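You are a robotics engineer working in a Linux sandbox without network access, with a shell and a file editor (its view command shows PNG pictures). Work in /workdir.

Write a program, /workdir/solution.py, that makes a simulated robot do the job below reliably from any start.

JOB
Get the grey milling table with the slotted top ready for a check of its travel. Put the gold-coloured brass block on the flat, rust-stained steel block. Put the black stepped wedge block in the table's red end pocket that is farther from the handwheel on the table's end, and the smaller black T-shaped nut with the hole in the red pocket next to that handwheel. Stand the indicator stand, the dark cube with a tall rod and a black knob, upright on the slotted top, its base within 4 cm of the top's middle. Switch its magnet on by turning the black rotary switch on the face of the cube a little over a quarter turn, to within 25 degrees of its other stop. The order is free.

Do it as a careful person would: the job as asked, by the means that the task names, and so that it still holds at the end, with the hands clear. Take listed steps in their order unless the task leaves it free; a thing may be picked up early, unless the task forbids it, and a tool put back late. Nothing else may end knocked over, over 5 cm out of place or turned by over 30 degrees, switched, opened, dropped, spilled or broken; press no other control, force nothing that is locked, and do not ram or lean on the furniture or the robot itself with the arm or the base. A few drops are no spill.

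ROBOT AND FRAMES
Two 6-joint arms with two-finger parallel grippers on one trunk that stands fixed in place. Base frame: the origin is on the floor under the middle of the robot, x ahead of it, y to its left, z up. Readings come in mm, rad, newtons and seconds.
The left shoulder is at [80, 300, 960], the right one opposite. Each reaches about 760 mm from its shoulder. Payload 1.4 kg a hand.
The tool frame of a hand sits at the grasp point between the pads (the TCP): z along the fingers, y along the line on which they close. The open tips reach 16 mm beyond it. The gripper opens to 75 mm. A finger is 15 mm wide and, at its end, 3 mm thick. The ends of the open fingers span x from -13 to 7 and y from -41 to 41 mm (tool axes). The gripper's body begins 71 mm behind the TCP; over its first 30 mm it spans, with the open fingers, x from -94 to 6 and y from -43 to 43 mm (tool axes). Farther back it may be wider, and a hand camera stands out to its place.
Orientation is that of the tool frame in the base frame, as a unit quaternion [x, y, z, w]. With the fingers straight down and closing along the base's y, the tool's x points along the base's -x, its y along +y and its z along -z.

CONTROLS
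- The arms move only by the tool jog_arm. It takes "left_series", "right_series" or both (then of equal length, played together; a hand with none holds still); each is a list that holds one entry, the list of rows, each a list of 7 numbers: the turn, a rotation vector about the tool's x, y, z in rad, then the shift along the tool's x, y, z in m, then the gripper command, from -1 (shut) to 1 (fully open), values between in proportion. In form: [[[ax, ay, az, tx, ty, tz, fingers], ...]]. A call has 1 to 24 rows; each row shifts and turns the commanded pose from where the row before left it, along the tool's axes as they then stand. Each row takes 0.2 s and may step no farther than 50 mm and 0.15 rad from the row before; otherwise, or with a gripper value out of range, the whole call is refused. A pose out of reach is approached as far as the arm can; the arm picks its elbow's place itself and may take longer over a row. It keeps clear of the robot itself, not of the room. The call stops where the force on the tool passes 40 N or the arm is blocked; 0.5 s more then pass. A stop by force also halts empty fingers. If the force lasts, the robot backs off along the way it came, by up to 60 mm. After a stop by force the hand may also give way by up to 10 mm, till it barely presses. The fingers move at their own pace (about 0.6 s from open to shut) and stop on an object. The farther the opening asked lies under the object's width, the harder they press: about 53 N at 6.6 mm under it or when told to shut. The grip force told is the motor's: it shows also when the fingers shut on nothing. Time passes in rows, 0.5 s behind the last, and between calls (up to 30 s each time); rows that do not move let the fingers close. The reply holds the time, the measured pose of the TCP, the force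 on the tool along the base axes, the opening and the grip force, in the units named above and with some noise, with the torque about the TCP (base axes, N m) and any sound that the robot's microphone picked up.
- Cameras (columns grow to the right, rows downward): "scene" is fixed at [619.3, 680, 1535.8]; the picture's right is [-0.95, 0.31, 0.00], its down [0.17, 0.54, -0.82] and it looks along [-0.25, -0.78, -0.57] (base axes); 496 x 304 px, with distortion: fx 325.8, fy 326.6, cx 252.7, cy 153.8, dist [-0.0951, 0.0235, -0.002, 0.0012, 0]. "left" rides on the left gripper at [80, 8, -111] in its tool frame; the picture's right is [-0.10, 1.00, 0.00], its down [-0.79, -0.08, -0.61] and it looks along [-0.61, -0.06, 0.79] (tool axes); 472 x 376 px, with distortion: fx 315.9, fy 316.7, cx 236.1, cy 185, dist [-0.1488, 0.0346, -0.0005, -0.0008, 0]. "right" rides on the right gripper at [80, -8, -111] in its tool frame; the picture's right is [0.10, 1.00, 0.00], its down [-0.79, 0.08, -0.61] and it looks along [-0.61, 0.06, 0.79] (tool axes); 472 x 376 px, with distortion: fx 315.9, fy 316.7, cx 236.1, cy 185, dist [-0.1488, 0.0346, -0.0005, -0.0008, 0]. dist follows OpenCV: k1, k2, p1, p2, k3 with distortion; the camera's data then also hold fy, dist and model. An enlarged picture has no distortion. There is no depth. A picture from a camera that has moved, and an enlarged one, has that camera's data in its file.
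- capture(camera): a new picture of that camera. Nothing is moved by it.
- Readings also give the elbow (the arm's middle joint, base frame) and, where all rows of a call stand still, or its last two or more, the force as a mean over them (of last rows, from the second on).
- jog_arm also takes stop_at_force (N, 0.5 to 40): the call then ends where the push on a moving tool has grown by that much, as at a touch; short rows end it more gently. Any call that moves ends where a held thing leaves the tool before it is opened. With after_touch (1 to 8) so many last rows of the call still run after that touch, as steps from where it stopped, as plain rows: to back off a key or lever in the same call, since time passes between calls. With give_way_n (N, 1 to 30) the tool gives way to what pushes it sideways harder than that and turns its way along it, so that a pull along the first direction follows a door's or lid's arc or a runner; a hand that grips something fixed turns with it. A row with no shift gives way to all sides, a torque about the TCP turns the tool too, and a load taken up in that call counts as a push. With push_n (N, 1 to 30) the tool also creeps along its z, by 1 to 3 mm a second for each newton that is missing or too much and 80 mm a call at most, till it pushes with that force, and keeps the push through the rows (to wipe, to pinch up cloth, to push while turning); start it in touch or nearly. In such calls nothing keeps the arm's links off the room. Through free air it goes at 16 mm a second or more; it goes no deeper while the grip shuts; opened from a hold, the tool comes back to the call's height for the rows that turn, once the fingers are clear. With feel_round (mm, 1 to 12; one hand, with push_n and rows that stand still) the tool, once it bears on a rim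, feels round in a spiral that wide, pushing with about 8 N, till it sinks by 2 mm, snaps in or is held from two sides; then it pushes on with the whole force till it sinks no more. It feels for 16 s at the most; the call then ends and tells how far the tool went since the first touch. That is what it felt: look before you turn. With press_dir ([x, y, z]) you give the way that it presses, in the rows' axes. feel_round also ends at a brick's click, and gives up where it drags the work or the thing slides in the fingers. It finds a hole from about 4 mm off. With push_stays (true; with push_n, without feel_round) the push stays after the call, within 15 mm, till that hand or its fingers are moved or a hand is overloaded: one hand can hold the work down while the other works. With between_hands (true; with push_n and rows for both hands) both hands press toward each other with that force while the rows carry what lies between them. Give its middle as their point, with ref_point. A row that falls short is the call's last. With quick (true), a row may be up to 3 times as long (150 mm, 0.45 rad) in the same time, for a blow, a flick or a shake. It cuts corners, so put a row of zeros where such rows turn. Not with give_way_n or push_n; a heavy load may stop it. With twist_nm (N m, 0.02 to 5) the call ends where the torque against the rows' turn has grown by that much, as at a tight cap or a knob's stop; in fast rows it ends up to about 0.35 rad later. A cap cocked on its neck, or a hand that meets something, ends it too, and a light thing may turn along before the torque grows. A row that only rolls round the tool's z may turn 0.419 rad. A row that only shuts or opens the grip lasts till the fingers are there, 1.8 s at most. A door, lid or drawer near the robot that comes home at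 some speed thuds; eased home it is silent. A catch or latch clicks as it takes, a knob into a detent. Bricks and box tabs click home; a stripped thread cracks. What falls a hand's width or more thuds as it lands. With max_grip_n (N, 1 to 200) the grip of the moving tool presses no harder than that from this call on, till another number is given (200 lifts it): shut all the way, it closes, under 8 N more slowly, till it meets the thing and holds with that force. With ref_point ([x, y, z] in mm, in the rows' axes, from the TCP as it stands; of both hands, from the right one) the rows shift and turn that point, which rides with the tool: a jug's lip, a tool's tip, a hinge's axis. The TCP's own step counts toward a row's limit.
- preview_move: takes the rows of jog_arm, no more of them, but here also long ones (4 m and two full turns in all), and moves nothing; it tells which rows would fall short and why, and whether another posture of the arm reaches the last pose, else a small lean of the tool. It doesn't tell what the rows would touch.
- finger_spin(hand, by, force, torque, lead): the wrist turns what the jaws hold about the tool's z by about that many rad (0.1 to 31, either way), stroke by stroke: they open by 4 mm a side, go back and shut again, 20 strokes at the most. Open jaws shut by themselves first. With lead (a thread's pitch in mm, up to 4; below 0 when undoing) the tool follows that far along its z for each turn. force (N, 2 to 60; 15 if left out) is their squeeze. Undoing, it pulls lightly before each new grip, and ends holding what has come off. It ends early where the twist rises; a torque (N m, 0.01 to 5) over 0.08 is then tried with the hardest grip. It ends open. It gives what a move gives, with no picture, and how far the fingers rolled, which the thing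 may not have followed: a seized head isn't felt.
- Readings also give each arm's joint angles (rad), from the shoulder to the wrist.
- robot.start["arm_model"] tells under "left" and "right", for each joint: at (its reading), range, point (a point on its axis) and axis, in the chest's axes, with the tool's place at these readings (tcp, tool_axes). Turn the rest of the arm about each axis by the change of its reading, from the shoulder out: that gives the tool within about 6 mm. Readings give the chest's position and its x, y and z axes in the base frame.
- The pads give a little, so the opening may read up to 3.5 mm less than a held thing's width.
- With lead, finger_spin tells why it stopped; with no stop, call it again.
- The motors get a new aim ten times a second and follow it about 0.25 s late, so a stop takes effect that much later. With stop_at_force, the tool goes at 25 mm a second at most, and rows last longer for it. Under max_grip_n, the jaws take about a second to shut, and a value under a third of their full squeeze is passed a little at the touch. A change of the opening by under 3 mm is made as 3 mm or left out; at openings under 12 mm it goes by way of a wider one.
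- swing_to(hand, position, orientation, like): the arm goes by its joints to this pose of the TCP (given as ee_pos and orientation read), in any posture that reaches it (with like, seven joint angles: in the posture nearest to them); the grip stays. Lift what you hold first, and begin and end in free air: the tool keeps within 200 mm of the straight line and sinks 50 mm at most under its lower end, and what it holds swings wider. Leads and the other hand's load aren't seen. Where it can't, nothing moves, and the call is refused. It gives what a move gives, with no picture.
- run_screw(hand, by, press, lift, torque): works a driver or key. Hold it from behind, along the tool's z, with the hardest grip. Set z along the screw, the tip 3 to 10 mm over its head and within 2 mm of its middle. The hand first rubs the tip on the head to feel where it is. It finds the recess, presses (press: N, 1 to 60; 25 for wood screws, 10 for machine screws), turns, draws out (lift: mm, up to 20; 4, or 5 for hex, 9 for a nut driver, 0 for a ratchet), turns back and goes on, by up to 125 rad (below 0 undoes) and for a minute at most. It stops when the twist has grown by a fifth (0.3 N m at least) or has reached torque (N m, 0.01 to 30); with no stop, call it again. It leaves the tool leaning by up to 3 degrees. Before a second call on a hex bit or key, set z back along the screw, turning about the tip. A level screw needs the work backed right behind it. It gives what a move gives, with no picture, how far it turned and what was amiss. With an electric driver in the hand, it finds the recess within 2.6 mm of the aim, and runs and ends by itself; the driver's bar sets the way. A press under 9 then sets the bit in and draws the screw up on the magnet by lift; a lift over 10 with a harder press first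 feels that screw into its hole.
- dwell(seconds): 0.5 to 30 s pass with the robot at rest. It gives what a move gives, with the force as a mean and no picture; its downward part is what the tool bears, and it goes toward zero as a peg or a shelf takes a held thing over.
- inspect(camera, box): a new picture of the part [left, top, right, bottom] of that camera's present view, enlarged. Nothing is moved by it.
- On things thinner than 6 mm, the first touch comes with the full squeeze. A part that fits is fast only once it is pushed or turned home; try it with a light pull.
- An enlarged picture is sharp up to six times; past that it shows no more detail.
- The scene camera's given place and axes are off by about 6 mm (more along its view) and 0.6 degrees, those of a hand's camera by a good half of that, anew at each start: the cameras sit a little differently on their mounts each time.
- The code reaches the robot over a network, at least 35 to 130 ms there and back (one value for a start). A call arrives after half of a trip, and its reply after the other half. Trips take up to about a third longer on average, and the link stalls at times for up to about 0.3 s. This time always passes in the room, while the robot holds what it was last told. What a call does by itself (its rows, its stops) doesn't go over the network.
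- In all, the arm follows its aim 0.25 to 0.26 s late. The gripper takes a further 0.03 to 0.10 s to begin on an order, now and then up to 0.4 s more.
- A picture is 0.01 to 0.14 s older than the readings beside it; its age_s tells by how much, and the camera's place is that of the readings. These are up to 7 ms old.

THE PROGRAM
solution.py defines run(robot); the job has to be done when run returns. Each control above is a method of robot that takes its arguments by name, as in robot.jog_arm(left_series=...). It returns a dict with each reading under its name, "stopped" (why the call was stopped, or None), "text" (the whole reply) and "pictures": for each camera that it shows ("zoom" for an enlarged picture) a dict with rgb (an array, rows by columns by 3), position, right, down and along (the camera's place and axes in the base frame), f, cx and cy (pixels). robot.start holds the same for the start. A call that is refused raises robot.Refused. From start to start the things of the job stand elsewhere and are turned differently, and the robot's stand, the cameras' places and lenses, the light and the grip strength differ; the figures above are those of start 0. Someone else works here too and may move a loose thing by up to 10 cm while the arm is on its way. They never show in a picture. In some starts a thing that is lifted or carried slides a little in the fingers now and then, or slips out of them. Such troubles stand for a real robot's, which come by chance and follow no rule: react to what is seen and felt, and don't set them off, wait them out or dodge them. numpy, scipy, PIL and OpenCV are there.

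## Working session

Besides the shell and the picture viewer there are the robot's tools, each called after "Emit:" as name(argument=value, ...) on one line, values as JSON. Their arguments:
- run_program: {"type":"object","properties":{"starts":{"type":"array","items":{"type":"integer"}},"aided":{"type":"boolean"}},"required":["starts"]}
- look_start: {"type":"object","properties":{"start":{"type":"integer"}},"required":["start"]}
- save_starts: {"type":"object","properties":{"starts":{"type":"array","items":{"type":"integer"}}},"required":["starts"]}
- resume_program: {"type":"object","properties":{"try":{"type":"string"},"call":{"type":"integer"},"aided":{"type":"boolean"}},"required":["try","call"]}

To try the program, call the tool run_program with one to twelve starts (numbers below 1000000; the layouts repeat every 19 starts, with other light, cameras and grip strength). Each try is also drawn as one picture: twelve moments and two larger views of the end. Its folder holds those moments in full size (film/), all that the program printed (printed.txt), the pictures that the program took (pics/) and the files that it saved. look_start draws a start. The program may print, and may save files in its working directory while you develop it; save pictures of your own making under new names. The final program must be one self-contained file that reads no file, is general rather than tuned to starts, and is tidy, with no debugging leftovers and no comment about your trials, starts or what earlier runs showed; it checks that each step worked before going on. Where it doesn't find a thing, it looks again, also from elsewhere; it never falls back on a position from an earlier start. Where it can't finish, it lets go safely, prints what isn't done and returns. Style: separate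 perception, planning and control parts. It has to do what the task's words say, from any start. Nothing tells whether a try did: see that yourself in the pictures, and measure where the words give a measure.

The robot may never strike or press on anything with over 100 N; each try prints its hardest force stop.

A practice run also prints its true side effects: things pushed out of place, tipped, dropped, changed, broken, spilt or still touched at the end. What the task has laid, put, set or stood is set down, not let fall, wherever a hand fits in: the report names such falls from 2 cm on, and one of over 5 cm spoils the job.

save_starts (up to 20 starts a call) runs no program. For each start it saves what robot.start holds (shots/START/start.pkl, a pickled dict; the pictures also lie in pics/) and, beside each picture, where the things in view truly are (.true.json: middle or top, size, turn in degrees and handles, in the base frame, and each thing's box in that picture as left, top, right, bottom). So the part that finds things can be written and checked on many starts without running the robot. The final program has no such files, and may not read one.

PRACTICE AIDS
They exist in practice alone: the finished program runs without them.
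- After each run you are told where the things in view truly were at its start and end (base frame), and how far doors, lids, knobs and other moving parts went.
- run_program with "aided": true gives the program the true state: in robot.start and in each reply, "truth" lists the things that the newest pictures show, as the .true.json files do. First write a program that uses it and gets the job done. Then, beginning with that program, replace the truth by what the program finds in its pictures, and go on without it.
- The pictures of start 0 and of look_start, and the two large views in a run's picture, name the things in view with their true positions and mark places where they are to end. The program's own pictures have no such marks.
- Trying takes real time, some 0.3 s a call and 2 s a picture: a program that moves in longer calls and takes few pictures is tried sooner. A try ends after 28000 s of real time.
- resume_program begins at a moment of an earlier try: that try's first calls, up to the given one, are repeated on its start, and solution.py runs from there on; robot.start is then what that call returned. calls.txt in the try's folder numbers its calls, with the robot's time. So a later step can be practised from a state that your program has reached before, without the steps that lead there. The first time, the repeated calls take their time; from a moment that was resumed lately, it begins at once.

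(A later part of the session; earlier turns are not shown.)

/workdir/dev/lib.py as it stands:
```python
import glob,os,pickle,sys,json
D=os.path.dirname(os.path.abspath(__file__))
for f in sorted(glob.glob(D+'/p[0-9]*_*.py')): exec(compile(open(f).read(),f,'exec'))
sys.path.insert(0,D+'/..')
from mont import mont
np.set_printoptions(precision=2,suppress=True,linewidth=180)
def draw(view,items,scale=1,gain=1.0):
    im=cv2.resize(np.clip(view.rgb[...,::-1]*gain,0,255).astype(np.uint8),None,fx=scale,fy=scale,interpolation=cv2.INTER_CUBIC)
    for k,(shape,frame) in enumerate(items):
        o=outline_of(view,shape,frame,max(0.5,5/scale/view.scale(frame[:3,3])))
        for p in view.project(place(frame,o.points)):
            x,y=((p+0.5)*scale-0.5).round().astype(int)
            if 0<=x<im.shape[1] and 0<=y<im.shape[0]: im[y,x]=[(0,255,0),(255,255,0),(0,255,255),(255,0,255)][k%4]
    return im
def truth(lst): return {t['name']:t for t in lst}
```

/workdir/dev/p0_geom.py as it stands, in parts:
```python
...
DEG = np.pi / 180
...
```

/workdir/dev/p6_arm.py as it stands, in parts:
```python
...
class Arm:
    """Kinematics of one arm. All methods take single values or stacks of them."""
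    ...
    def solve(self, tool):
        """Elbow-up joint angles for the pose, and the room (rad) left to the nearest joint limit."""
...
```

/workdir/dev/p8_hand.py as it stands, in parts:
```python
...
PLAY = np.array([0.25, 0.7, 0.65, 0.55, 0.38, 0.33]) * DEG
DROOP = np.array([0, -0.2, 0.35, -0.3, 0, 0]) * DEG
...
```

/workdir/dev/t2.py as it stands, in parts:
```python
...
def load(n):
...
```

```bash
cd /workdir/runs; cut -c1-210 010_start4/log.txt
```

```text
[1 5s]     l 21 at [ 190.2  482.7 1048. ] miss [ 1.1 -1.5 -1. ] [ 0.5 -0.8  0.3] trim [0. 0. 0. 0. 0. 0.] open 75.0
[2 9s]     r 14 at [ 188.6 -484.3 1047.2] miss [-0.4  0.2 -1.8] [-0.6 -0.1 -0.1] trim [0. 0. 0. 0. 0. 0.] open 75.0
[7 25s] table [ 479.3 -229.5  974.7] -0.0
[12 50s]   examine indicator stand 0.82 [-25.3 346.  -97. ] err [ 0.2 -0.   0.8] 0 tilt 0
[13 58s]   examine steel block 0.81 [-128.   277.   -97.4] err [-0.5 -1.  -0.4] -1 tilt 0
[20 83s]   examine brass block 0.93 [-49.  121.3  -0.3] err [-0.5  0.3 -0.8] -0 tilt 0
[21 117s]   examine wedge block 0.92 [27.3 22.5 -0.1] err [-0.2  0.5 -0.1] 1 tilt 0
[22 133s]   examine T-nut 0.86 [ 67.5 -73.6  -0. ] err [ 0.   0.4 -0. ] -0 tilt 0
[23 135s]   examine T-nut 0.90 [ 67.6 -73.7  -0.1] err [ 0.1  0.3 -0.1] -1 tilt 0
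[23 135s] survey [('indic', (-25, 346, -97, -102)), ('steel', (-128, 277, -97, 173)), ('brass', (-49, 121, 0, 86)), ('wedge', (27, 22, 0, 121)), ('T-nut', (68, -74, 0, 142))]
[23 136s] plan T-nut right cost 5.0 width 11.6 low 8 skew 0 tilt 35 head -38 to [   0. -196.  -16.] 180 goal
[23 136s] == calibrate
[24 142s]     r 16 at [ 446.2 -385.2 1037.2] miss [-0.5  0.3  0.7] [ 0.1  0.  -0.2] trim [0. 0. 0. 0. 0. 0.] open 75.0
[25 144s] mount [  80.7  -10.9 -110.9]
[25 145s]   camera OK 0.87 408 [ 0.8  2.6 -1.2] [ 2.5  3.3 -3.4] sd [15.5 16.6 17.2] [2.2 3.5 2.9]
[26 150s]     r 10 at [ 437.6 -336.5 1063. ] miss [ 0.  -1.1 -0.7] [-0.1 -0.1 -0. ] trim [0. 0. 0. 0. 0. 0.] open 75.0
[27 152s]   camera OK 0.87 462 [-2.1  0.7 -1.5] [-0.4 -0.4  0.1] sd [1.9 2.2 2.2] [0.4 0.6 0.4]
[27 153s] plan T-nut right cost 5.0 width 11.6 low 8 skew 0 tilt 35 head -38 to [   0. -196.  -16.] 180 goal
[27 153s] == take
[28 157s]     r 6 at [ 528.6 -286.6 1039.1] miss [2.  1.1 0.5] [ 0.4 -0.7 -0. ] trim [0. 0. 0. 0. 0. 0.] open 40.0
[29 160s]   camera OK 0.90 454 [-0.3  0.7  0. ] [-0.3 -0.1  0.1] sd [1.6 2.2 1.9] [0.3 0.4 0.3]
[29 161s]   thing T-nut 0.02 (0.08) 72 cam [0.  0.2 0.1] [-0.  0. -0.] moved [-0.5 -0.3 -0.1] [ 0.   0.  -0.1] err [29.6 60.1 -0.2] -1 tilt 0
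[29 161s] FAILURE Missing the T-nut is not where it was
[30 164s]     r 1 at [ 530.2 -286.2 1039.9] miss [3.6 1.1 0.6] [ 0.4 -0.9 -0. ] trim [0. 0. 0. 0. 0. 0.] open 49.9
[31 171s]     r 21 at [ 188.2 -482.9 1047.8] miss [-0.8  1.6 -1.2] [ 0.3 -0.   0.1] trim [0. 0. 0. 0. 0. 0.] open 75.0
[32 173s]   examine indicator stand 0.81 [-25.3 346.  -97. ] err [ 0.2 -0.   0.8] 0 tilt 0
[33 175s]   examine steel block 0.83 [-128.1  276.7  -97.7] err [-0.6 -1.3 -0.7] -1 tilt 0
[34 177s]   examine brass block 0.93 [-49.1 121.   -0.4] err [-0.6  0.  -0.9] -0 tilt 0
[35 179s]   examine wedge block 0.92 [27.2 22.4 -0.1] err [-0.3  0.4 -0.1] 1 tilt 0
[36 181s]   examine T-nut 0.20 [ 80.6 -73.5  -0. ] err [43.1 60.5 -0. ] 31 tilt 0
[43 203s]   examine T-nut 0.89 [  37.4 -133.9   -0.1] err [-0.1  0.1 -0.1] 0 tilt 0
[43 203s] survey [('indic', (-25, 346, -97, -102)), ('steel', (-128, 277, -98, 173)), ('brass', (-49, 121, 0, 86)), ('wedge', (27, 22, 0, 121)), ('T-nut', (37, -134, 0, 143))]
[43 205s] plan T-nut right cost 4.8 width 11.6 low 8 skew 0 tilt 28 head -29 to [   0. -196.  -16.] 180 goal
[43 205s] == take
[44 211s]     r 18 at [ 500.2 -351.9 1040.5] miss [-0.  -0.7 -0.8] [-0.1  0.2 -0.2] trim [0. 0. 0. 0. 0. 0.] open 40.0
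[45 213s]   camera OK 0.92 367 [ 0.5  0.5 -0.2] [-0.  -0.1 -0.1] sd [1.2 1.4 1.3] [0.3 0.3 0.3]
[45 214s]   thing T-nut 0.80 (0.80) 75 cam [0. 0. 0.] [-0.  0. -0.] moved [-0.5 -0.1 -0.1] [0.  0.  0.1] err [-0.5 -0.1 -0.1] 0 tilt 0
[46 219s]     r 6 at [ 511.4 -359.8 1002.7] miss [-0.2  0.4 -2.1] [ 0.   0.3 -0.1] trim [0. 0. 0. 0. 0. 0.] open 40.0
[47 220s]   camera OK 0.92 430 [ 1.3  1.7 -0.4] [-0.1 -0.1  0.1] sd [1.2 1.2 1.1] [0.2 0.2 0.2]
[47 222s]   thing T-nut 0.77 (0.77) 85 cam [0.  0.1 0. ] [-0.  0.  0.] moved [-0.6 -0.4 -0.1] [0.  0.  0.1] err [-1.1 -0.5 -0.2] 0 tilt 0
[48 225s]     r 3 at [ 509.9 -360.4  995.2] miss [-1.1  0.2 -3.6] [0.  0.4 0.1] trim [0. 0. 0. 0. 0. 0.] open 40.0
[49 227s]     r 1 at [ 510.8 -360.8 1001. ] miss [-0.2 -0.1  2.3] [ 0.  -0.1  0. ] trim [ 0.   0.  -0.3  0.2  0.   0. ] open 40.0
[50 228s]     r 1 at [ 511.  -360.2  996.1] miss [ 0.1  0.4 -2.7] [0.1 0.1 0. ] trim [ 0.   0.  -0.2  0.   0.   0.1] open 40.0
[51 229s]     r 1 at [ 510.2 -360.8 1000.1] miss [-0.8 -0.1  1.4] [-0.  -0.  -0.1] trim [ 0.   0.  -0.4  0.2  0.1  0.1] open 40.0
[52 230s]     r 1 at [ 510.2 -360.9 1000.2] miss [-0.8 -0.3  1.5] [0.  0.  0.1] trim [ 0.   0.  -0.4  0.2  0.1  0.1] open 10.1
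[52 230s] == lift
[53 232s]     r 1 at [ 511.1 -361.9 1001.6] miss [ 0.1 -1.1  2.8] [-0.2 -0.2 -0.1] trim [ 0.   0.  -0.4  0.2  0.1  0.1] open 10.1
[54 235s]     r 5 at [ 510.8 -362.1 1027.3] miss [ 0.1 -1.7  2. ] [-0.3 -0.5 -0.1] trim [ 0.   0.  -0.4  0.2  0.1  0.1] open 10.1
[54 235s] == set_down
[55 243s]     r 12 at [ 473.2 -425.2 1020.1] miss [ 0.1  0.4 -0.3] [-0.  -0.1  0.2] trim [ 0.   0.  -0.2  0.1  0.   0. ] open 10.1
[56 244s]   load 0.80 46 [-1.1 -0.5  2.7]  err [-2.  -1.8  0.8] 0 tilt 1
[56 245s]   camera OK 0.90 257 [-0.   0.7 -1.1] [0.4 0.  0.1] sd [1.5 1.7 1.7] [0.4 0.4 0.3]
[56 245s] == lower
[57 252s]     r 7 at [ 472.9 -426.7  987.8] miss [-0.1 -1.1 -0.7] [0.  0.  0.3] trim [ 0.   0.  -0.2  0.1  0.   0. ] open 10.1
[58 255s]     r 3 at [ 473.6 -426.2  984. ] miss [ 0.6 -0.6  3.5] [-0.3 -0.8  0.3] trim [ 0.   0.  -0.2  0.1  0.   0. ] open 10.1
[58 255s] == release
[59 256s]     r 1 at [ 473.5 -426.   984. ] miss [ 0.5 -0.4  3.6] [-0.3 -0.7  0.4] trim [0. 0. 0. 0. 0. 0.] open 21.1
[60 259s]     r 10 at [ 458.2 -425.8 1038.2] miss [-0.1 -0.2  0.4] [-0.2 -0.  -0.1] trim [0. 0. 0. 0. 0. 0.] open 21.1
[61 261s]   camera OK 0.89 287 [ 0.3  0.2 -0.1] [ 0.1 -0.1  0.1] sd [0.7 0.9 1. ] [0.2 0.2 0.2]
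[61 261s]   thing T-nut 0.91 (0.91) 68 cam [-0.  -0.  -0.1] [ 0.  0. -0.] moved [ 1.8 -2.1  0.5] [0.  0.  0.5] err [-0.7 -0.1  0.5] 1 tilt 0
[61 262s] plan wedge block right cost 7.6 width 17 low 16 skew 0 tilt 39 head 20 to [  0. 192. -16.] 170 goal
[61 262s] == take
[62 267s]     r 10 at [ 485.  -227.2 1042.6] miss [-1.2  0.7 -2.2] [-0.  -0.1  0.4] trim [0. 0. 0. 0. 0. 0.] open 45.1
[63 269s]   camera OK 0.88 600 [-1.1 -1.4 -2.1] [-0.   0.  -0.2] sd [1.9 1.8 1.7] [0.3 0.4 0.3]
[63 270s]   thing wedge block 0.73 (0.73) 130 cam [ 0.1 -1.3  0.1] [0.1 0.  0.1] moved [-0.6  1.  -0.1] [0. 0. 0.] err [-0.9  1.3 -0.2] 1 tilt 0
[64 274s]     r 1 at [ 485.3 -227.6 1044.4] miss [-0.3 -0.6 -0.4] [ 0.1  0.  -0.3] trim [-0.   0.1 -0.4  0.2  0.1  0.1] open 45.1
[65 276s]     r 6 at [ 502.2 -217.4 1010.2] miss [-0.8 -0.7 -1.7] [-0.1  0.1 -0. ] trim [-0.   0.1 -0.4  0.2  0.1  0.1] open 45.1
[66 277s]   camera OK 0.88 715 [ 0.4 -0.6  0.8] [ 0.   0.1 -0. ] sd [1.  1.3 1.1] [0.2 0.2 0.2]
[66 279s]   thing wedge block 0.71 (0.71) 154 cam [-0.   0.2  0. ] [-0.  0. -0.] moved [ 0.4 -0.3 -0.1] [ 0.   0.  -0.4] err [-0.5  1.  -0.2] 0 tilt 0
[67 283s]     r 3 at [ 502.5 -217.9 1001.7] miss [-0.8 -0.9 -4.2] [-0.2  0.2 -0.1] trim [-0.   0.1 -0.4  0.2  0.1  0.1] open 45.1
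[68 285s]     r 1 at [ 502.6 -216.9 1007.3] miss [-0.8  0.1  1.4] [ 0.1  0.1 -0.2] trim [-0.   0.2 -0.8  0.5 -0.   0.1] open 45.1
[69 285s]     r 1 at [ 504.2 -216.7 1006.9] miss [0.9 0.3 1. ] [ 0.  -0.2 -0.1] trim [-0.   0.2 -0.6  0.3 -0.   0.1] open 45.1
[70 288s]     r 1 at [ 504.1 -216.4 1006.9] miss [0.8 0.6 1. ] [ 0.2 -0.3  0.1] trim [-0.   0.2 -0.6  0.3 -0.   0.1] open 16.3
[70 288s] == lift
[71 290s]     r 2 at [ 505.5 -216.3 1007.4] miss [2.1 0.8 1.6] [ 0.3 -0.6  0.2] trim [-0.   0.2 -0.6  0.3 -0.   0.1] open 16.3
[72 293s]     r 5 at [ 504.3 -216.1 1030.2] miss [ 0.1  0.4 -1.7] [0.1 0.2 0.3] trim [-0.   0.2 -0.6  0.3 -0.   0.1] open 16.3
[72 293s] == set_down
[73 296s] STOPPED stopped in row 6 (right hand): the held thing left the tool; the commanded pose is now the measured one
[73 296s] FAILURE Stopped the right hand stopped in row 6 (right hand): the held thing left the tool; the commanded pose is now the measured one
[73 296s] end
```

```bash
cd /workdir/runs; cut -c1-210 010_start6/log.txt | tail -n +12
```

```text
[24 109s] plan T-nut right cost 10.4 width 22 low 4 skew 0 tilt 35 head -10 to [ -25.5 -130.     0. ] 60 stop
[24 109s] == calibrate
[25 118s]     r 21 at [ 488.7 -235.8 1048.5] miss [ 0.7  0.4 -0.4] [-0.  -0.5  0. ] trim [0. 0. 0. 0. 0. 0.] open 75.0
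[26 121s] mount [  76.7   -4.4 -104.8]
[26 121s]   camera OK 0.93 472 [ 7.3 -9.6  2.4] [-3.7  0.9  3.1] sd [15.2 17.3 18.1] [2.1 3.5 2.9]
[27 126s]     r 7 at [ 478.6 -237.3 1054.2] miss [-0.9  1.9 -1.7] [-0.1  0.2  0.2] trim [0. 0. 0. 0. 0. 0.] open 75.0
[28 128s]   camera OK 0.93 395 [-0.3  0.5  0.2] [0.2 0.2 0.1] sd [1.6 1.8 2. ] [0.4 0.5 0.4]
[28 128s] plan T-nut right cost 7.7 width 22 low 4 skew 0 tilt 35 head -10 to [ -48. -196.  -16.] 160 goal
[28 128s] == take
[29 131s]     r 5 at [ 542.5 -187.5 1038.5] miss [-0.2  0.5  0.5] [ 0.3 -0.2  0.3] trim [0. 0. 0. 0. 0. 0.] open 50.0
[30 133s]   camera OK 0.92 394 [ 0.5 -1.   1.1] [-0.1  0.2 -0. ] sd [1.4 1.7 1.7] [0.3 0.3 0.3]
[30 134s]   thing T-nut 0.88 (0.88) 61 cam [-0. -0.  0.] [0. 0. 0.] moved [-0.3  0.3 -0.2] [ 0.   0.  -0.2] err [-0.   0.3 -0.2] 0 tilt 0
[31 137s]     r 6 at [ 559.6 -186.9 1000.4] miss [-1.2 -0.1 -3.2] [-0.2  0.3  0.3] trim [0. 0. 0. 0. 0. 0.] open 50.0
[32 139s]   camera OK 0.91 404 [ 0.3  2.6 -0.9] [-0.1 -0.2  0. ] sd [1.1 1.2 1.2] [0.2 0.2 0.2]
[32 140s]   thing T-nut 0.89 (0.89) 79 cam [-0.1  0.2  0.1] [-0.  0. -0.] moved [ 0.1 -0.5 -0.3] [ 0.  0. -0.] err [ 0.1 -0.2 -0.4] 0 tilt 0
[33 143s]     r 3 at [ 561.1 -186.1  995.9] miss [ 0.3  1.2 -1.4] [ 0.1 -0.3  0.3] trim [0. 0. 0. 0. 0. 0.] open 50.0
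[34 145s]     r 1 at [ 559.6 -187.8  998.6] miss [-1.2 -0.4  1.3] [-0.   0.1 -0. ] trim [-0.1  0.1 -0.3  0.3  0.1  0.1] open 50.0
[35 146s]     r 1 at [ 562.7 -187.4  997.3] miss [ 1.8 -0.1  0. ] [ 0.1 -0.1 -0.2] trim [-0.1  0.2 -0.3  0.2  0.   0.1] open 50.0
[36 147s]     r 1 at [ 562.4 -187.6  995.1] miss [ 1.6 -0.3 -2.2] [-0.1 -0.4  0. ] trim [-0.1  0.1 -0.1  0.2  0.  -0. ] open 50.0
[37 149s]     r 1 at [ 562.4 -187.   995.6] miss [ 1.6  0.3 -1.7] [ 0.  -0.4  0.2] trim [-0.1  0.1 -0.1  0.2  0.  -0. ] open 21.3
[37 149s] == lift
[38 151s]     r 1 at [ 562.7 -187.8  995.7] miss [ 1.8 -0.5 -1.7] [ 0.  -0.4  0.1] trim [-0.1  0.1 -0.1  0.2  0.  -0. ] open 21.3
[39 154s]     r 4 at [ 561.2 -188.2 1019.3] miss [-1.3 -0.9 -1.3] [-0.1 -0.   0.1] trim [-0.1  0.1 -0.1  0.2  0.  -0. ] open 21.3
[39 154s] == set_down
[40 163s]     r 19 at [ 484.8 -279.2 1014.7] miss [ 0.6  0.1 -1.5] [-0.1 -0.2 -0.3] trim [-0.   0.1 -0.1  0.1  0.  -0. ] open 21.3
[41 164s]   load 0.87 62 [-1.7  1.4  1.6]  err [-1.4 -0.8 -2.1] -0 tilt 1
[41 165s]   camera OK 0.91 334 [2.1 0.6 0.5] [ 0.1 -0.4  0.2] sd [1.9 1.9 2.1] [0.5 0.5 0.4]
[41 165s] == lower
[42 168s]     r 1 at [ 483.7 -279.1 1014.8] miss [-0.6  0.2 -1.3] [-0.   0.2  0.4] trim [-0.1  0.3 -0.7  0.8 -0.1 -0.3] open 21.3
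[43 172s]     r 7 at [ 482.9 -280.2  983.3] miss [-1.3 -1.  -0.8] [-0.   0.1  0.2] trim [-0.1  0.3 -0.7  0.8 -0.1 -0.3] open 21.3
[44 175s]     r 3 at [ 482.8 -279.5  979.8] miss [-1.4 -0.2  3.7] [ 0.3 -0.6  0.3] trim [-0.1  0.3 -0.7  0.8 -0.1 -0.3] open 21.3
[44 175s] == release
[45 177s]     r 1 at [ 482.6 -278.6  979.8] miss [-1.6  0.7  3.7] [ 0.6 -0.5  0.4] trim [0. 0. 0. 0. 0. 0.] open 26.2
[46 181s]     r 10 at [ 478.1 -296.  1030.8] miss [ 0.1  0.5 -0.5] [-0.1 -0.1  0.2] trim [0. 0. 0. 0. 0. 0.] open 26.3
[47 183s]   camera OK 0.92 363 [-0.4  0.   0.2] [ 0.1 -0.1 -0. ] sd [1. 1. 1.] [0.2 0.2 0.2]
[47 184s]   thing T-nut 0.95 (0.95) 32 cam [ 0.1 -0.   0. ] [0. 0. 0.] moved [-1.2 -0.1 -0.2] [0.  0.  0.1] err [ 0.8 -0.1 -0.2] -1 tilt 0
[47 186s] plan wedge block left cost 5.8 width 25 low 2.5 skew 0 tilt 42 head -11 to [  0. 192. -16.] 0 goal
[47 186s] == calibrate
[48 194s]     r 22 at [ 188.3 -482.6 1046.9] miss [-0.8  2.  -2.4] [-0.2 -0.1 -0.2] trim [0. 0. 0. 0. 0. 0.] open 74.9
[50 202s]     l 26 at [ 461.3   93.7 1044.1] miss [-0.5 -1.4 -0.6] [-0.5 -0.2  0.1] trim [0. 0. 0. 0. 0. 0.] open 75.0
[51 204s] mount [  79.2    7.7 -113.1]
[51 205s]   camera OK 0.93 400 [ 0.1 -6.   0.7] [-0.2 -0.   1.5] sd [15.7 16.9 18.4] [2.6 3.2 2.9]
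[52 209s]     l 7 at [ 419.9  151.6 1081.5] miss [-3.4  1.   0. ] [ 0.2 -0.1  0.1] trim [0. 0. 0. 0. 0. 0.] open 75.0
[53 211s]   camera OK 0.95 554 [ 0.4 -0.7  0.7] [ 0.1  0.2 -0. ] sd [2.3 2.  2.2] [0.4 0.4 0.4]
[53 212s] plan wedge block left cost 5.8 width 25 low 2.5 skew 0 tilt 42 head -11 to [  0. 192. -16.] 0 goal
[53 212s] == take
[54 217s]     l 8 at [ 483.   -18.5 1038.3] miss [-3.3 -1.7  0.5] [-0.2 -0.1 -0.3] trim [0. 0. 0. 0. 0. 0.] open 53.1
[55 219s]   camera OK 0.92 548 [ 1.6  0.9 -0.3] [0.5 0.  0.1] sd [2.4 1.7 2.4] [0.4 0.4 0.3]
[55 219s]   thing wedge block 0.93 (0.93) 46 cam [-0.   0.6  0.1] [-0.  0. -0.] moved [-0.2 -0.3 -0.1] [0.  0.  0.2] err [-0.1 -0.3 -0.1] 1 tilt 0
[56 222s]     l 6 at [ 498.7  -34.3 1003.7] miss [-1.5 -1.2 -2.2] [-0.1  0.1  0.1] trim [0. 0. 0. 0. 0. 0.] open 53.1
[57 224s]   camera OK 0.90 400 [-0.3 -0.  -0.7] [ 0.1 -0.  -0. ] sd [1.  1.4 1.1] [0.2 0.2 0.2]
[57 225s]   thing wedge block 0.93 (0.93) 39 cam [-0.   0.1  0. ] [-0.  0. -0.] moved [ 0.3 -0.1 -0. ] [ 0.   0.  -0.1] err [ 0.1 -0.4 -0.1] 1 tilt 0
[58 227s]     l 3 at [498.7 -34.2 995.9] miss [-1.8 -1.1 -4. ] [0.1 0.3 0.3] trim [0. 0. 0. 0. 0. 0.] open 53.1
[59 228s]     l 1 at [ 500.1  -32.7 1000.1] miss [-0.4  0.4  0.3] [-0.   0.  -0.1] trim [-0.1  0.1 -0.4  0.2 -0.1 -0.2] open 53.1
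[60 231s]     l 1 at [ 500.7  -32.7 1001.3] miss [0.2 0.4 1.5] [ 0.  -0.1 -0.4] trim [-0.1  0.1 -0.4  0.2 -0.1 -0.2] open 24.6
[60 231s] == lift
[61 233s]     l 2 at [ 501.5  -33.  1001.9] miss [1.  0.1 2.1] [-0.2 -0.1 -0.5] trim [-0.1  0.1 -0.4  0.2 -0.1 -0.2] open 24.6
[62 236s]     l 5 at [ 500.4  -31.5 1024.9] miss [ 0.   1.4 -1.4] [-0.1  0.1 -0.3] trim [-0.1  0.1 -0.4  0.2 -0.1 -0.2] open 24.6
[62 236s] == set_down
[63 244s]     l 13 at [ 519.1  116.2 1016.7] miss [-1.5  2.1 -4.8] [ 0.1  0.4 -0. ] trim [-0.   0.  -0.2  0.1 -0.1 -0.1] open 24.6
[64 246s]   load 0.82 46 [-0.4  4.8  7.2] SLID err [ 6.6  4.8 -4. ] -0 tilt 1
[64 247s]   camera OK 0.94 247 [-0.9 -4.  -0.4] [-0.3 -0.2 -0.2] sd [1.6 1.7 1.6] [0.3 0.4 0.3]
[64 247s] == lower
[65 251s]     l 1 at [ 514.   113.2 1022.6] miss [ 0.1 -0.9  0.1] [0.1 0.1 0. ] trim [ 0.   0.1 -0.7  0.4  0.1  0. ] open 24.6
[66 256s]     l 7 at [512.7 111.5 990.7] miss [-1.2 -2.6  0.2] [ 0.3 -0.1 -0.4] trim [ 0.   0.1 -0.7  0.4  0.1  0. ] open 24.6
[67 258s]     l 1 at [513.6 113.1 988.8] miss [-0.3 -0.9 -1.7] [-0.   0.3 -0. ] trim [-0.1  0.2 -0.7  0.4  0.   0.1] open 24.6
[68 261s]     l 4 at [518.1 112.7 985.6] miss [ 4.2 -1.4  3.1] [-0.7 -1.1  0.1] trim [-0.1  0.2 -0.7  0.4  0.   0.1] open 24.6
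[68 261s] == release
[69 263s]     l 1 at [518.1 112.9 986.1] miss [ 4.2 -1.2  3.6] [-0.6 -1.2  0.1] trim [0. 0. 0. 0. 0. 0.] open 29.7
[70 267s]     l 10 at [ 489.4  113.9 1030.1] miss [-0.3 -0.1 -2.3] [-0.1 -0.1 -0.1] trim [0. 0. 0. 0. 0. 0.] open 29.7
[71 269s]   camera OK 0.92 241 [ 0.4  1.5 -0.5] [-0.  -0.   0.1] sd [1.2 1.4 1.4] [0.3 0.3 0.3]
[71 269s]   thing wedge block 0.94 (0.94) 57 cam [ 0.  0. -0.] [ 0. -0. -0.] moved [-0.2  0.2 -0.1] [0.  0.  0.4] err [ 1.8  0.2 -0.1] 1 tilt 0
[71 271s] plan brass block left cost 4.9 width 25 low 2.5 skew 0 tilt 42 head 50 to [-77.3 382.3 -77.3] 43 goal
[71 271s] == take
[72 276s]     l 8 at [ 447.6    6.  1032.3] miss [-0.5  0.7 -2.2] [-0.   0.  -0.2] trim [0. 0. 0. 0. 0. 0.] open 52.6
[73 279s]   camera OK 0.94 461 [ 0.2 -1.2 -0.7] [ 0.  -0.3 -0.1] sd [1.7 1.8 1.8] [0.4 0.4 0.3]
[73 280s]   thing brass block 0.71 (0.71) 86 cam [-0.1  0.3  0.1] [-0.  0. -0.] moved [-0.3 -0.7 -0.4] [0.  0.  0.2] err [-0.6 -0.5 -0.9] -0 tilt 0
[74 283s]     l 6 at [ 468.7   10.1 1000.1] miss [ 0.3  0.  -2.2] [-0.  -0.1 -0.2] trim [0. 0. 0. 0. 0. 0.] open 52.6
[75 284s]   camera OK 0.94 372 [-0.4 -0.4 -0.9] [ 0.  -0.3 -0.1] sd [1.  1.3 1.1] [0.2 0.2 0.2]
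[75 285s]   thing brass block 0.82 (0.82) 60 cam [-0.4 -0.7  0.3] [0. 0. 0.] moved [0.5 0.7 0.1] [ 0.   0.  -0.3] err [-0.1  0.3 -0.8] -1 tilt 0
[76 287s]     l 3 at [469.4  10.4 996. ] miss [ 0.5 -0.4 -0.5] [ 0.   0.1 -0. ] trim [0. 0. 0. 0. 0. 0.] open 52.6
[77 290s]     l 1 at [469.4  10.5 996. ] miss [ 0.5 -0.3 -0.5] [-0.  -0.  -0.2] trim [0. 0. 0. 0. 0. 0.] open 24.6
[77 290s] == lift
[78 293s]     l 3 at [469.4  10.9 996.5] miss [ 0.5 -0.  -0.1] [-0.2 -0.3 -0.2] trim [0. 0. 0. 0. 0. 0.] open 24.6
[79 295s]     l 4 at [ 469.1   11.8 1017. ] miss [-0.2  0.8 -4. ] [ 0.2  0.3 -0.5] trim [0. 0. 0. 0. 0. 0.] open 24.6
[80 296s]     l 1 at [ 469.3   10.8 1020.4] miss [ 0.  -0.1 -0.6] [-0.   0.2  0.1] trim [ 0.   0.3 -1.2  0.9  0.1  0.2] open 24.6
[80 296s] == set_down
[82 312s]     l 28 at [450.7 307.  940.5] miss [-1.3 -1.1 -3.4] [0.1 0.7 0.3] trim [ 0.   0.2 -0.6  0.4  0.1  0.1] open 24.6
[83 314s]   load 0.74 66 [ 0.1 -1.5  0.6]  err [-1.5 -0.4 -1.1] -0 tilt 1
[83 314s]   camera NO 0.08 22 [ 0.1 -0.1  0.1] [ 0.2  0.  -0. ] sd [2.3 2.  2.3] [0.5 0.4 0.3]
[83 315s]   thing steel block 0.71 (0.71) 167 cam [-0.3  0.7  1.4] [-0.1  0.2  0. ] moved [ 0.1 -0.2 -0.1] [0.  0.  0.1] err [-0.2 -1.  -0.4] 0 tilt 0
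[83 315s] == lower
[84 320s]     l 1 at [453.3 308.2 942.8] miss [ 1.2  0.4 -1. ] [ 0.  -0.2 -0.3] trim [-0.2  0.1 -0.8  0.5 -0.3 -0.3] open 24.6
[85 324s]     l 5 at [451.7 307.9 921.1] miss [-0.4  0.1 -1.8] [-0.1 -0.2 -0.3] trim [-0.2  0.1 -0.8  0.5 -0.3 -0.3] open 24.6
[86 328s]     l 5 at [452.5 307.  918.8] miss [ 0.4 -0.8  3.9] [-0.5 -0.3 -0.5] trim [-0.2  0.1 -0.8  0.5 -0.3 -0.3] open 24.6
[86 328s] == release
[87 330s]     l 1 at [452.3 307.5 919.4] miss [ 0.2 -0.3  4.5] [-0.5 -0.4 -0.2] trim [0. 0. 0. 0. 0. 0.] open 52.6
[88 334s]     l 9 at [436.7 322.8 954.6] miss [-0.6 -0.6 -2. ] [ 0.   0.1 -0.1] trim [0. 0. 0. 0. 0. 0.] open 52.6
[89 336s]   camera NO 0.01 50 [-0.1  0.  -0. ] [-0. -0.  0.] sd [1.4 1.3 1.2] [0.4 0.3 0.3]
[89 336s]   thing brass block 0.87 (0.87) 85 cam [ 0.1  0.1 -0.2] [ 0.1  0.1 -0. ] moved [ 0.1 -0.1  0.1] [0.  0.  0.2] err [-1.2 -0.1  0.3] -1 tilt 0
[89 339s] plan indicator stand left cost 4.7 width 12 low 2.5 skew 0 tilt 75 head 42 to [ 0. -4.  0.] -130 goal
[89 339s] == take
[90 347s]     l 20 at [ 519.8  177.7 1085.9] miss [ 1.1  0.2 -2.4] [-0.2  0.1 -0.2] trim [0. 0. 0. 0. 0. 0.] open 39.8
[91 349s]   camera NO 0.00 0 [0. 0. 0.] [0. 0. 0.] sd [1.6 1.7 1.6] [0.3 0.4 0.4]
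[91 350s]   thing indicator stand 0.30 (0.78) 129 cam [ 0.2 -1.8  0.3] [-0.  -0.1 -0.1] moved [-0.   0.8 -0. ] [0.  0.  0.3] err [0.1 0.4 0.8] 1 tilt 0
[91 350s] FAILURE Missing the indicator stand is not where it was
[93 359s]     l 28 at [ 188.8  483.6 1047.2] miss [-0.2 -0.5 -2. ] [-0.3  0.1 -0.1] trim [0. 0. 0. 0. 0. 0.] open 74.8
[94 361s]   examine indicator stand 0.69 [ 12.1 270.6 -96.8] err [ 0.1 -0.4  0.9] 1 tilt 0
[95 363s]   examine steel block 0.85 [-77.4 382.2 -97.6] err [-0.4 -0.8 -0.6] 0 tilt 0
[96 364s]   examine brass block 0.67 [-75.5 381.9 -77.2] err [ 0.5 -0.1  0.3] -0 tilt 0
[97 366s]   examine wedge block 0.88 [ -2.3 191.9 -16.2] err [-0.3 -0.1 -0.2] -1 tilt 0
[98 368s]   examine T-nut 0.94 [ -49.4 -196.7  -16.2] err [ 0.6 -0.7 -0.2] 2 tilt 0
[98 368s] survey [('indic', (12, 271, -97, -60)), ('steel', (-77, 382, -98, 118)), ('brass', (-76, 382, -77, 44)), ('wedge', (-2, 192, -16, -2)), ('T-nut', (-49, -197, -16, -17))]
[98 370s] plan indicator stand left cost 4.7 width 12 low 2.5 skew 0 tilt 75 head 42 to [ 0. -4.  0.] -130 goal
[98 370s] == take
[100 383s]     l 28 at [ 519.1  179.6 1087.5] miss [ 0.4  1.9 -0.8] [-0.   0.3  0.1] trim [0. 0. 0. 0. 0. 0.] open 39.8
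[101 384s]   camera NO 0.00 0 [0. 0. 0.] [0. 0. 0.] sd [1.6 1.7 1.6] [0.3 0.4 0.4]
[101 385s]   thing indicator stand 0.26 (0.74) 131 cam [-0.2 -1.8 -0. ] [-0.  -0.  -0.1] moved [0.1 0.9 0. ] [0.  0.  0.4] err [0.2 0.5 0.9] 1 tilt 0
[101 385s] FAILURE Missing the indicator stand is not where it was
[101 385s] end
```

```bash
cd /workdir; cat mont.py; python3 - <<'E'
import cv2,numpy as np
R='runs/010_start6/'
ims=[cv2.imread(R+n) for n in ('d091_thing.png','d064_load.png','d083_thing.png','d089_thing.png')]
ims=[cv2.resize(i,None,fx=1.5,fy=1.5,interpolation=cv2.INTER_CUBIC) for i in ims]
cv2.imwrite('v/a.png',np.vstack([np.hstack(ims[:2]),np.hstack(ims[2:])]))
E
```

```text
import sys,cv2,numpy as np,os
def mont(files,out,cols=3,scale=1.0,label=True):
    ims=[cv2.imread(f) if isinstance(f,str) else f for f in files]
    H=max(i.shape[0] for i in ims);W=max(i.shape[1] for i in ims)
    L=[]
    for f,i in zip(files,ims):
        o=np.zeros((H,W,3),np.uint8);o[:i.shape[0],:i.shape[1]]=i
        if scale!=1: o=cv2.resize(o,None,fx=scale,fy=scale,interpolation=cv2.INTER_AREA if scale<1 else cv2.INTER_CUBIC)
        if label and isinstance(f,str): cv2.putText(o,os.path.basename(f)[:-4],(3,14),0,0.45,(0,255,255),1)
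        L.append(o)
    while len(L)%cols: L.append(np.zeros_like(L[0]))
    cv2.imwrite(out,np.vstack([np.hstack(L[r:r+cols]) for r in range(0,len(L),cols)]))
if __name__=='__main__':
    mont(sys.argv[4:],sys.argv[1],int(sys.argv[2]),float(sys.argv[3]))
```

View /workdir/v/a.png

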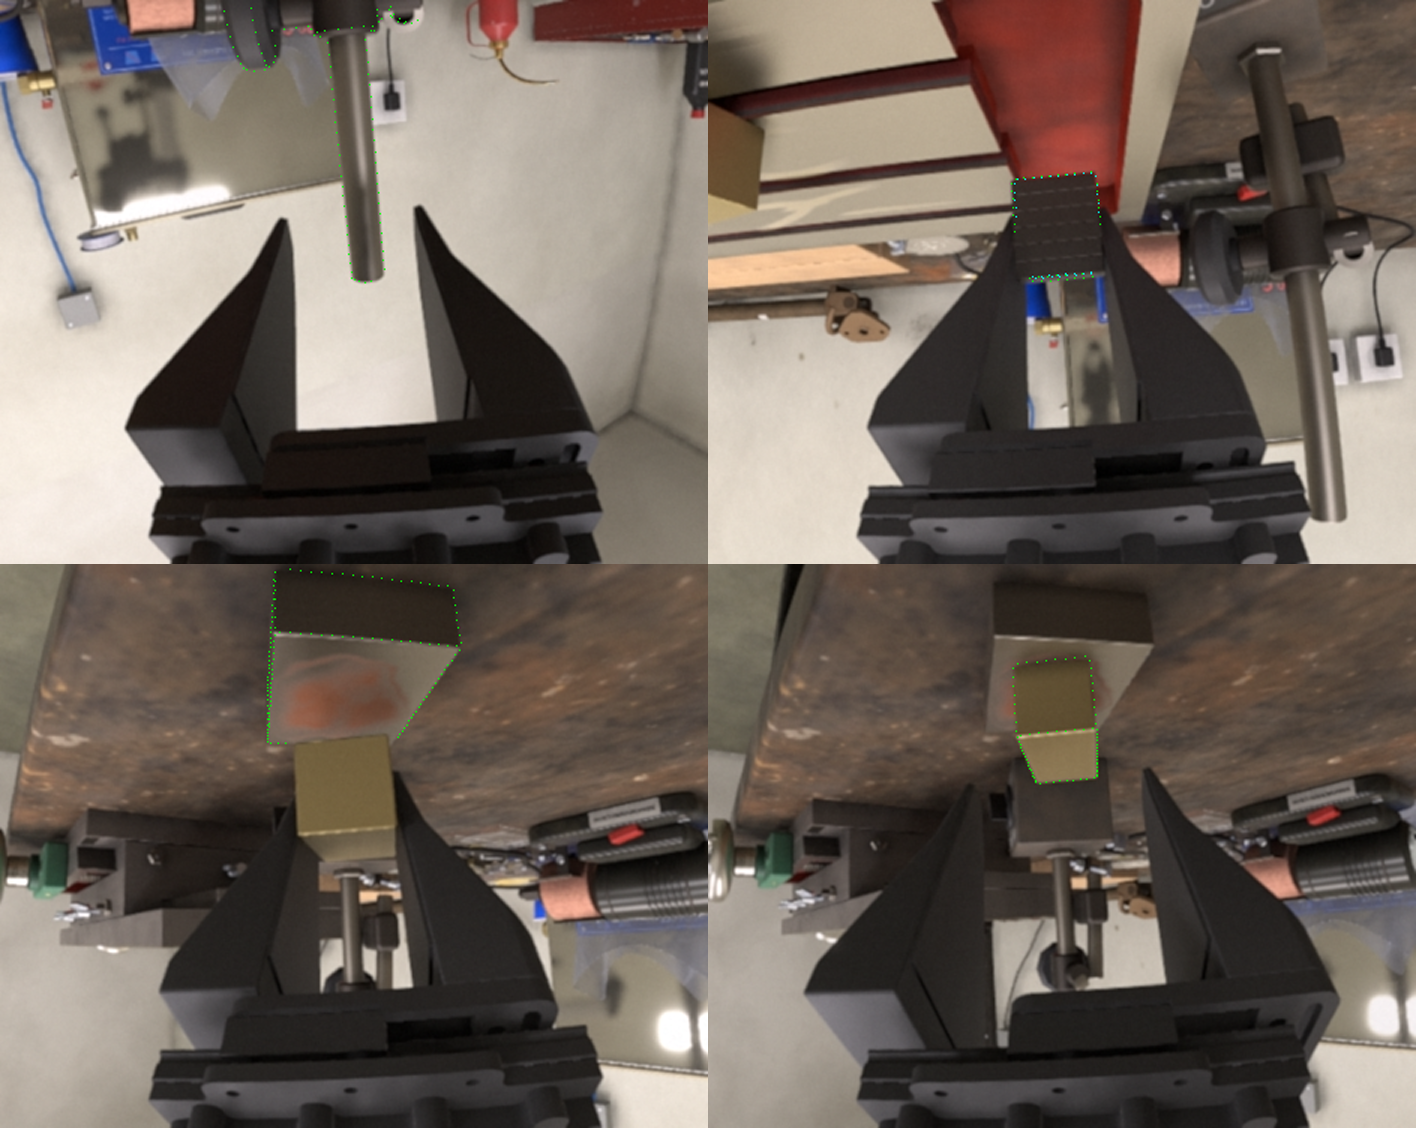

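```bash
cd /workdir/dev; cat > u17.py <<'E'
from lib import *
import glob
start=pickle.load(open('../shots/0/start.pkl','rb'))
rows=[]
for run in sys.argv[1:]:
    n=int(run.split('start')[1])%19
    start=pickle.load(open(f'../shots/{n}/start.pkl','rb'))
    D=pickle.load(open(f'../runs/{run}/data.pkl','rb'))
    for side in ('left','right'):
        arm=Arm(start,side); prev=None; out=[]
        for d in D:
            if d['side']!=side: continue
            q=arm.solve(d['reading'])[0]; c=arm.solve(d['commands'][-1])[0]
            if prev is not None and not d['load']:
                out.append((c-q,d['sense'],q-prev,len(d['commands'])))
            prev=q
        lag,sense,dq,cnt=map(np.array,zip(*out))
        if len(lag)<5: continue
        print(run,side,len(lag))
        for j in range(6):
            s=''
            for sg in (-1,1):
                for big in (True,False):
                    m=(sense[:,j]*sg>0.99)&(dq[:,j]*sg>0.1*DEG)&((cnt>2)==big)
                    s+=' | %+d %s n=%2d %5.2f sd %.2f'%(sg,'long ' if big else 'short',m.sum(),np.mean(lag[m,j])/DEG if m.any() else 0,np.std(lag[m,j])/DEG if m.any() else 0)
            print(' j',j,s,' model %.2f %.2f'%((DROOP[j]-PLAY[j])/DEG,(DROOP[j]+PLAY[j])/DEG))
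E
python3 u17.py 010_start4 010_start6
```

```text
Traceback (most recent call last):
  File "/workdir/dev/u17.py", line 17, in <module>
    lag,sense,dq,cnt=map(np.array,zip(*out))
    ^^^^^^^^^^^^^^^^
ValueError: not enough values to unpack (expected 4, got 0)
```

```bash
cd /workdir/dev; sed -i 's/        lag,sense,dq,cnt=map/        if len(out)<5: continue\n        lag,sense,dq,cnt=map/' u17.py; python3 u17.py 010_start4 010_start6
```

```text
010_start4 right 21
 j 0  | -1 long  n= 4 -0.26 sd 0.07 | -1 short n= 0  0.00 sd 0.00 | +1 long  n= 7  0.27 sd 0.06 | +1 short n= 1  0.32 sd 0.00  model -0.25 0.25
 j 1  | -1 long  n= 4 -0.72 sd 0.14 | -1 short n= 0  0.00 sd 0.00 | +1 long  n= 5  0.53 sd 0.19 | +1 short n= 2  0.66 sd 0.10  model -0.90 0.50
 j 2  | -1 long  n= 4 -0.34 sd 0.18 | -1 short n= 5 -0.60 sd 0.23 | +1 long  n= 6  0.27 sd 0.40 | +1 short n= 1  0.28 sd 0.00  model -0.30 1.00
 j 3  | -1 long  n= 6 -0.32 sd 0.30 | -1 short n= 3 -0.13 sd 0.24 | +1 long  n= 5  0.28 sd 0.21 | +1 short n= 4  0.32 sd 0.20  model -0.85 0.25
 j 4  | -1 long  n= 5 -0.31 sd 0.11 | -1 short n= 0  0.00 sd 0.00 | +1 long  n= 5  0.38 sd 0.18 | +1 short n= 2  0.52 sd 0.08  model -0.38 0.38
 j 5  | -1 long  n= 6 -0.31 sd 0.15 | -1 short n= 0  0.00 sd 0.00 | +1 long  n= 5  0.37 sd 0.14 | +1 short n= 2  0.25 sd 0.03  model -0.33 0.33
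010_start6 left 18
 j 0  | -1 long  n= 5 -0.28 sd 0.06 | -1 short n= 1 -0.31 sd 0.00 | +1 long  n= 5  0.13 sd 0.14 | +1 short n= 0  0.00 sd 0.00  model -0.25 0.25
 j 1  | -1 long  n= 3 -0.58 sd 0.36 | -1 short n= 1 -0.93 sd 0.00 | +1 long  n= 7  0.79 sd 0.29 | +1 short n= 1  0.57 sd 0.00  model -0.90 0.50
 j 2  | -1 long  n= 7 -0.99 sd 0.51 | -1 short n= 2 -0.59 sd 0.26 | +1 long  n= 4  0.39 sd 0.59 | +1 short n= 2  0.74 sd 0.16  model -0.30 1.00
 j 3  | -1 long  n= 5 -0.28 sd 0.41 | -1 short n= 3 -0.22 sd 0.78 | +1 long  n= 5  0.72 sd 0.40 | +1 short n= 2  0.33 sd 0.17  model -0.85 0.25
 j 4  | -1 long  n= 6 -0.40 sd 0.12 | -1 short n= 2 -0.28 sd 0.08 | +1 long  n= 5  0.52 sd 0.16 | +1 short n= 0  0.00 sd 0.00  model -0.38 0.38
 j 5  | -1 long  n= 5 -0.26 sd 0.09 | -1 short n= 3 -0.21 sd 0.15 | +1 long  n= 5  0.23 sd 0.24 | +1 short n= 0  0.00 sd 0.00  model -0.33 0.33
010_start6 right 12
 j 0  | -1 long  n= 3 -0.37 sd 0.03 | -1 short n= 0  0.00 sd 0.00 | +1 long  n= 3  0.14 sd 0.14 | +1 short n= 0  0.00 sd 0.00  model -0.25 0.25
 j 1  | -1 long  n= 2 -0.38 sd 0.31 | -1 short n= 1 -0.69 sd 0.00 | +1 long  n= 5  0.64 sd 0.12 | +1 short n= 1  0.43 sd 0.00  model -0.90 0.50
 j 2  | -1 long  n= 4 -0.71 sd 0.18 | -1 short n= 1 -0.61 sd 0.00 | +1 long  n= 3  0.16 sd 0.19 | +1 short n= 1  0.09 sd 0.00  model -0.30 1.00
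 j 3  | -1 long  n= 4 -0.28 sd 0.25 | -1 short n= 1 -0.60 sd 0.00 | +1 long  n= 2  0.39 sd 0.03 | +1 short n= 1  0.29 sd 0.00  model -0.85 0.25
 j 4  | -1 long  n= 3 -0.24 sd 0.18 | -1 short n= 0  0.00 sd 0.00 | +1 long  n= 2  0.27 sd 0.03 | +1 short n= 0  0.00 sd 0.00  model -0.38 0.38
 j 5  | -1 long  n= 5 -0.16 sd 0.09 | -1 short n= 1 -0.18 sd 0.00 | +1 long  n= 2  0.15 sd 0.09 | +1 short n= 0  0.00 sd 0.00  model -0.33 0.33
```

```bash
cd /workdir/dev; cat > u18.py <<'E'
from lib import *
P=np.array([0.25,0.65,0.5,0.33,0.35,0.27])*DEG
run,side=sys.argv[1:3]
n=int(run.split('start')[1])%19
start=pickle.load(open(f'../shots/{n}/start.pkl','rb'))
D=pickle.load(open(f'../runs/{run}/data.pkl','rb'))
arm=Arm(start,side); prev=None
np.set_printoptions(precision=2,suppress=True,linewidth=200,formatter={'float':lambda v:'%5.2f'%v})
for d in D:
    if d['side']!=side: continue
    q=arm.solve(d['reading'])[0]; c=arm.solve(d['commands'][-1])[0]
    if prev is not None:
        print('%3d %2d'%(d['call'],len(d['commands'])),'q',(q/DEG).round().astype(int)[1:4],'dq',np.clip((q-prev)/DEG,-9,9)[1:4],'sense',d['sense'][1:4],'lag',((c-q)/DEG)[1:4],'res',((c-q-P*d['sense'])/DEG)[1:4],'sag',(d['sag']/DEG)[1:4],(d['load'] or '')[:3])
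    prev=q
E
python3 u18.py 010_start6 left
```

```text
 50 26 q [13 83 44] dq [ 9.00 -9.00 -9.00] sense [ 1.00 -1.00 -1.00] lag [ 0.85 -1.05 -0.07] res [ 0.20 -0.55  0.26] sag [ 0.00  0.00  0.00] 
 52  7 q [ 2 86 53] dq [-9.00  3.06  9.00] sense [-1.00 -1.00  1.00] lag [-0.08 -1.14  0.31] res [ 0.57 -0.64 -0.02] sag [ 0.00  0.00  0.00] 
 54  8 q [30 60 48] dq [ 9.00 -9.00 -5.51] sense [ 1.00 -1.00  1.00] lag [ 1.22 -1.41  0.88] res [ 0.57 -0.91  0.55] sag [ 0.00  0.00  0.00] 
 56  6 q [35 61 42] dq [ 4.45  0.80 -5.46] sense [ 1.00  1.00 -1.00] lag [ 0.75  0.09 -0.16] res [ 0.10 -0.41  0.17] sag [ 0.00  0.00  0.00] 
 58  3 q [35 62 41] dq [ 0.13  1.26 -1.15] sense [ 0.89  1.00 -1.00] lag [ 0.52  0.06 -0.23] res [-0.05 -0.44  0.10] sag [ 0.00  0.00  0.00] 
 59  1 q [35 61 42] dq [-0.04 -0.77  0.62] sense [ 1.00 -1.00  1.00] lag [ 0.73 -0.85  0.50] res [ 0.08 -0.35  0.17] sag [ 0.00  0.00  0.00] 
 60  1 q [35 61 42] dq [ 0.16 -0.52  0.35] sense [ 1.00 -1.00  1.00] lag [ 0.57 -0.33  0.16] res [-0.08  0.17 -0.17] sag [ 0.00  0.00  0.00] 
 61  2 q [35 61 42] dq [ 0.11 -0.22 -0.03] sense [ 0.99 -0.95  1.00] lag [ 0.11 -0.31 -0.53] res [-0.53  0.16 -0.86] sag [-0.34 -0.24 -0.72] wed
 62  5 q [36 54 49] dq [ 1.05 -7.14  6.34] sense [ 1.00 -1.00  1.00] lag [ 0.47 -1.60  0.11] res [-0.18 -1.10 -0.22] sag [-0.34 -0.24 -0.72] wed
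 63 13 q [23 75 43] dq [-9.00  9.00 -5.80] sense [-1.00  1.00 -1.00] lag [-0.92 -0.66 -0.82] res [-0.27 -1.16 -0.49] sag [-0.30 -0.24 -0.66] wed
 65  1 q [16 87 31] dq [-6.69  9.00 -9.00] sense [-1.00  1.00 -1.00] lag [-1.24  0.36 -1.53] res [-0.59 -0.14 -1.20] sag [-0.30 -0.26 -0.81] wed
 66  7 q [16 94 23] dq [ 0.19  7.10 -7.42] sense [ 1.00  1.00 -1.00] lag [ 0.38  0.00 -1.26] res [-0.27 -0.50 -0.93] sag [-0.30 -0.25 -0.81] wed
 67  1 q [17 94 24] dq [ 0.30 -0.18  0.24] sense [ 1.00  0.58 -0.71] lag [ 0.13 -0.11 -1.32] res [-0.52 -0.40 -1.09] sag [-0.30 -0.25 -0.81] wed
 68  4 q [17 95 20] dq [ 0.02  1.58 -3.16] sense [ 1.00  1.00 -1.00] lag [ 0.64  0.36  0.72] res [-0.01 -0.14  1.05] sag [-0.00 -0.00 -0.00] wed
 69  1 q [17 95 20] dq [-0.09  0.09 -0.13] sense [ 1.00  1.00 -1.00] lag [ 0.74  0.26  0.85] res [ 0.09 -0.24  1.18] sag [ 0.00  0.00  0.00] 
 70 10 q [11 92 31] dq [-5.49 -3.95  9.00] sense [-1.00 -1.00  1.00] lag [-0.72 -1.11  1.04] res [-0.07 -0.61  0.71] sag [ 0.00  0.00  0.00] 
 72  8 q [33 54 68] dq [ 9.00 -9.00  9.00] sense [ 1.00 -1.00  1.00] lag [ 1.13 -1.85  1.34] res [ 0.48 -1.35  1.01] sag [ 0.00  0.00  0.00] 
 74  6 q [34 60 60] dq [ 1.09  5.97 -8.14] sense [ 1.00  1.00 -1.00] lag [ 0.77 -0.01  0.11] res [ 0.12 -0.51  0.44] sag [ 0.00  0.00  0.00] 
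 76  3 q [34 61 59] dq [ 0.13  0.60 -0.64] sense [-1.00  1.00 -1.00] lag [-1.21  1.42 -1.07] res [-0.56  0.92 -0.74] sag [ 0.00  0.00  0.00] 
 77  1 q [34 61 58] dq [-0.28  0.52 -0.49] sense [-1.00  1.00 -1.00] lag [-0.93  0.90 -0.58] res [-0.28  0.40 -0.25] sag [ 0.00  0.00  0.00] 
 78  3 q [33 62 58] dq [-0.44  0.69 -0.59] sense [-1.00  1.00 -0.95] lag [-1.20 -0.27 -0.90] res [-0.55 -0.77 -0.59] sag [-0.70 -0.49 -0.95] bra
 79  4 q [35 55 64] dq [ 1.55 -7.41  6.30] sense [ 1.00 -1.00  1.00] lag [ 0.21 -2.31  0.42] res [-0.44 -1.81  0.09] sag [-0.70 -0.48 -0.95] bra
 80  1 q [36 53 66] dq [ 0.69 -1.94  1.48] sense [ 1.00 -1.00  1.00] lag [-0.14 -1.59 -0.16] res [-0.79 -1.09 -0.49] sag [-0.70 -0.48 -0.95] bra
 82 28 q [ 11 106  39] dq [-9.00  9.00 -9.00] sense [ 1.00 -1.00  1.00] lag [-0.12 -1.67 -0.10] res [-0.77 -1.17 -0.43] sag [-0.55 -0.48 -0.91] bra
 84  1 q [ 11 107  37] dq [-0.34  0.66 -1.43] sense [-1.00  1.00 -1.00] lag [-1.67 -0.25 -1.05] res [-1.02 -0.75 -0.72] sag [-0.55 -0.48 -0.94] bra
 85  5 q [ 12 111  32] dq [ 1.07  3.87 -4.90] sense [ 1.00  1.00 -1.00] lag [-0.06 -0.68 -0.87] res [-0.71 -1.18 -0.54] sag [-0.55 -0.47 -0.94] bra
 86  5 q [ 12 111  32] dq [ 0.35  0.23 -0.59] sense [ 1.00  1.00 -1.00] lag [ 0.72  0.77 -1.14] res [ 0.07  0.27 -0.81] sag [-0.00 -0.00 -0.00] bra
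 87  1 q [ 12 111  31] dq [-0.22  0.18 -0.20] sense [ 1.00  1.00 -1.00] lag [ 0.93  0.58 -0.94] res [ 0.28  0.08 -0.61] sag [ 0.00  0.00  0.00] 
 88  9 q [  8 107  42] dq [-3.89 -4.23  9.00] sense [-1.00 -1.00  1.00] lag [-0.93 -0.70  0.56] res [-0.28 -0.20  0.23] sag [ 0.00  0.00  0.00] 
 90 20 q [ 9 98 11] dq [ 1.41 -9.00 -9.00] sense [ 1.00 -1.00  1.00] lag [ 0.36 -0.55  0.57] res [-0.29 -0.05  0.24] sag [ 0.00  0.00  0.00] 
 93 28 q [-21 107  69] dq [-9.00  9.00  9.00] sense [ 1.00 -1.00  1.00] lag [ 0.46 -0.67  0.36] res [-0.19 -0.17  0.03] sag [ 0.00  0.00  0.00] 
100 28 q [ 9 97 12] dq [ 9.00 -9.00 -9.00] sense [ 1.00 -1.00  1.00] lag [ 0.47 -0.24 -0.07] res [-0.18  0.26 -0.40] sag [ 0.00  0.00  0.00] 
```

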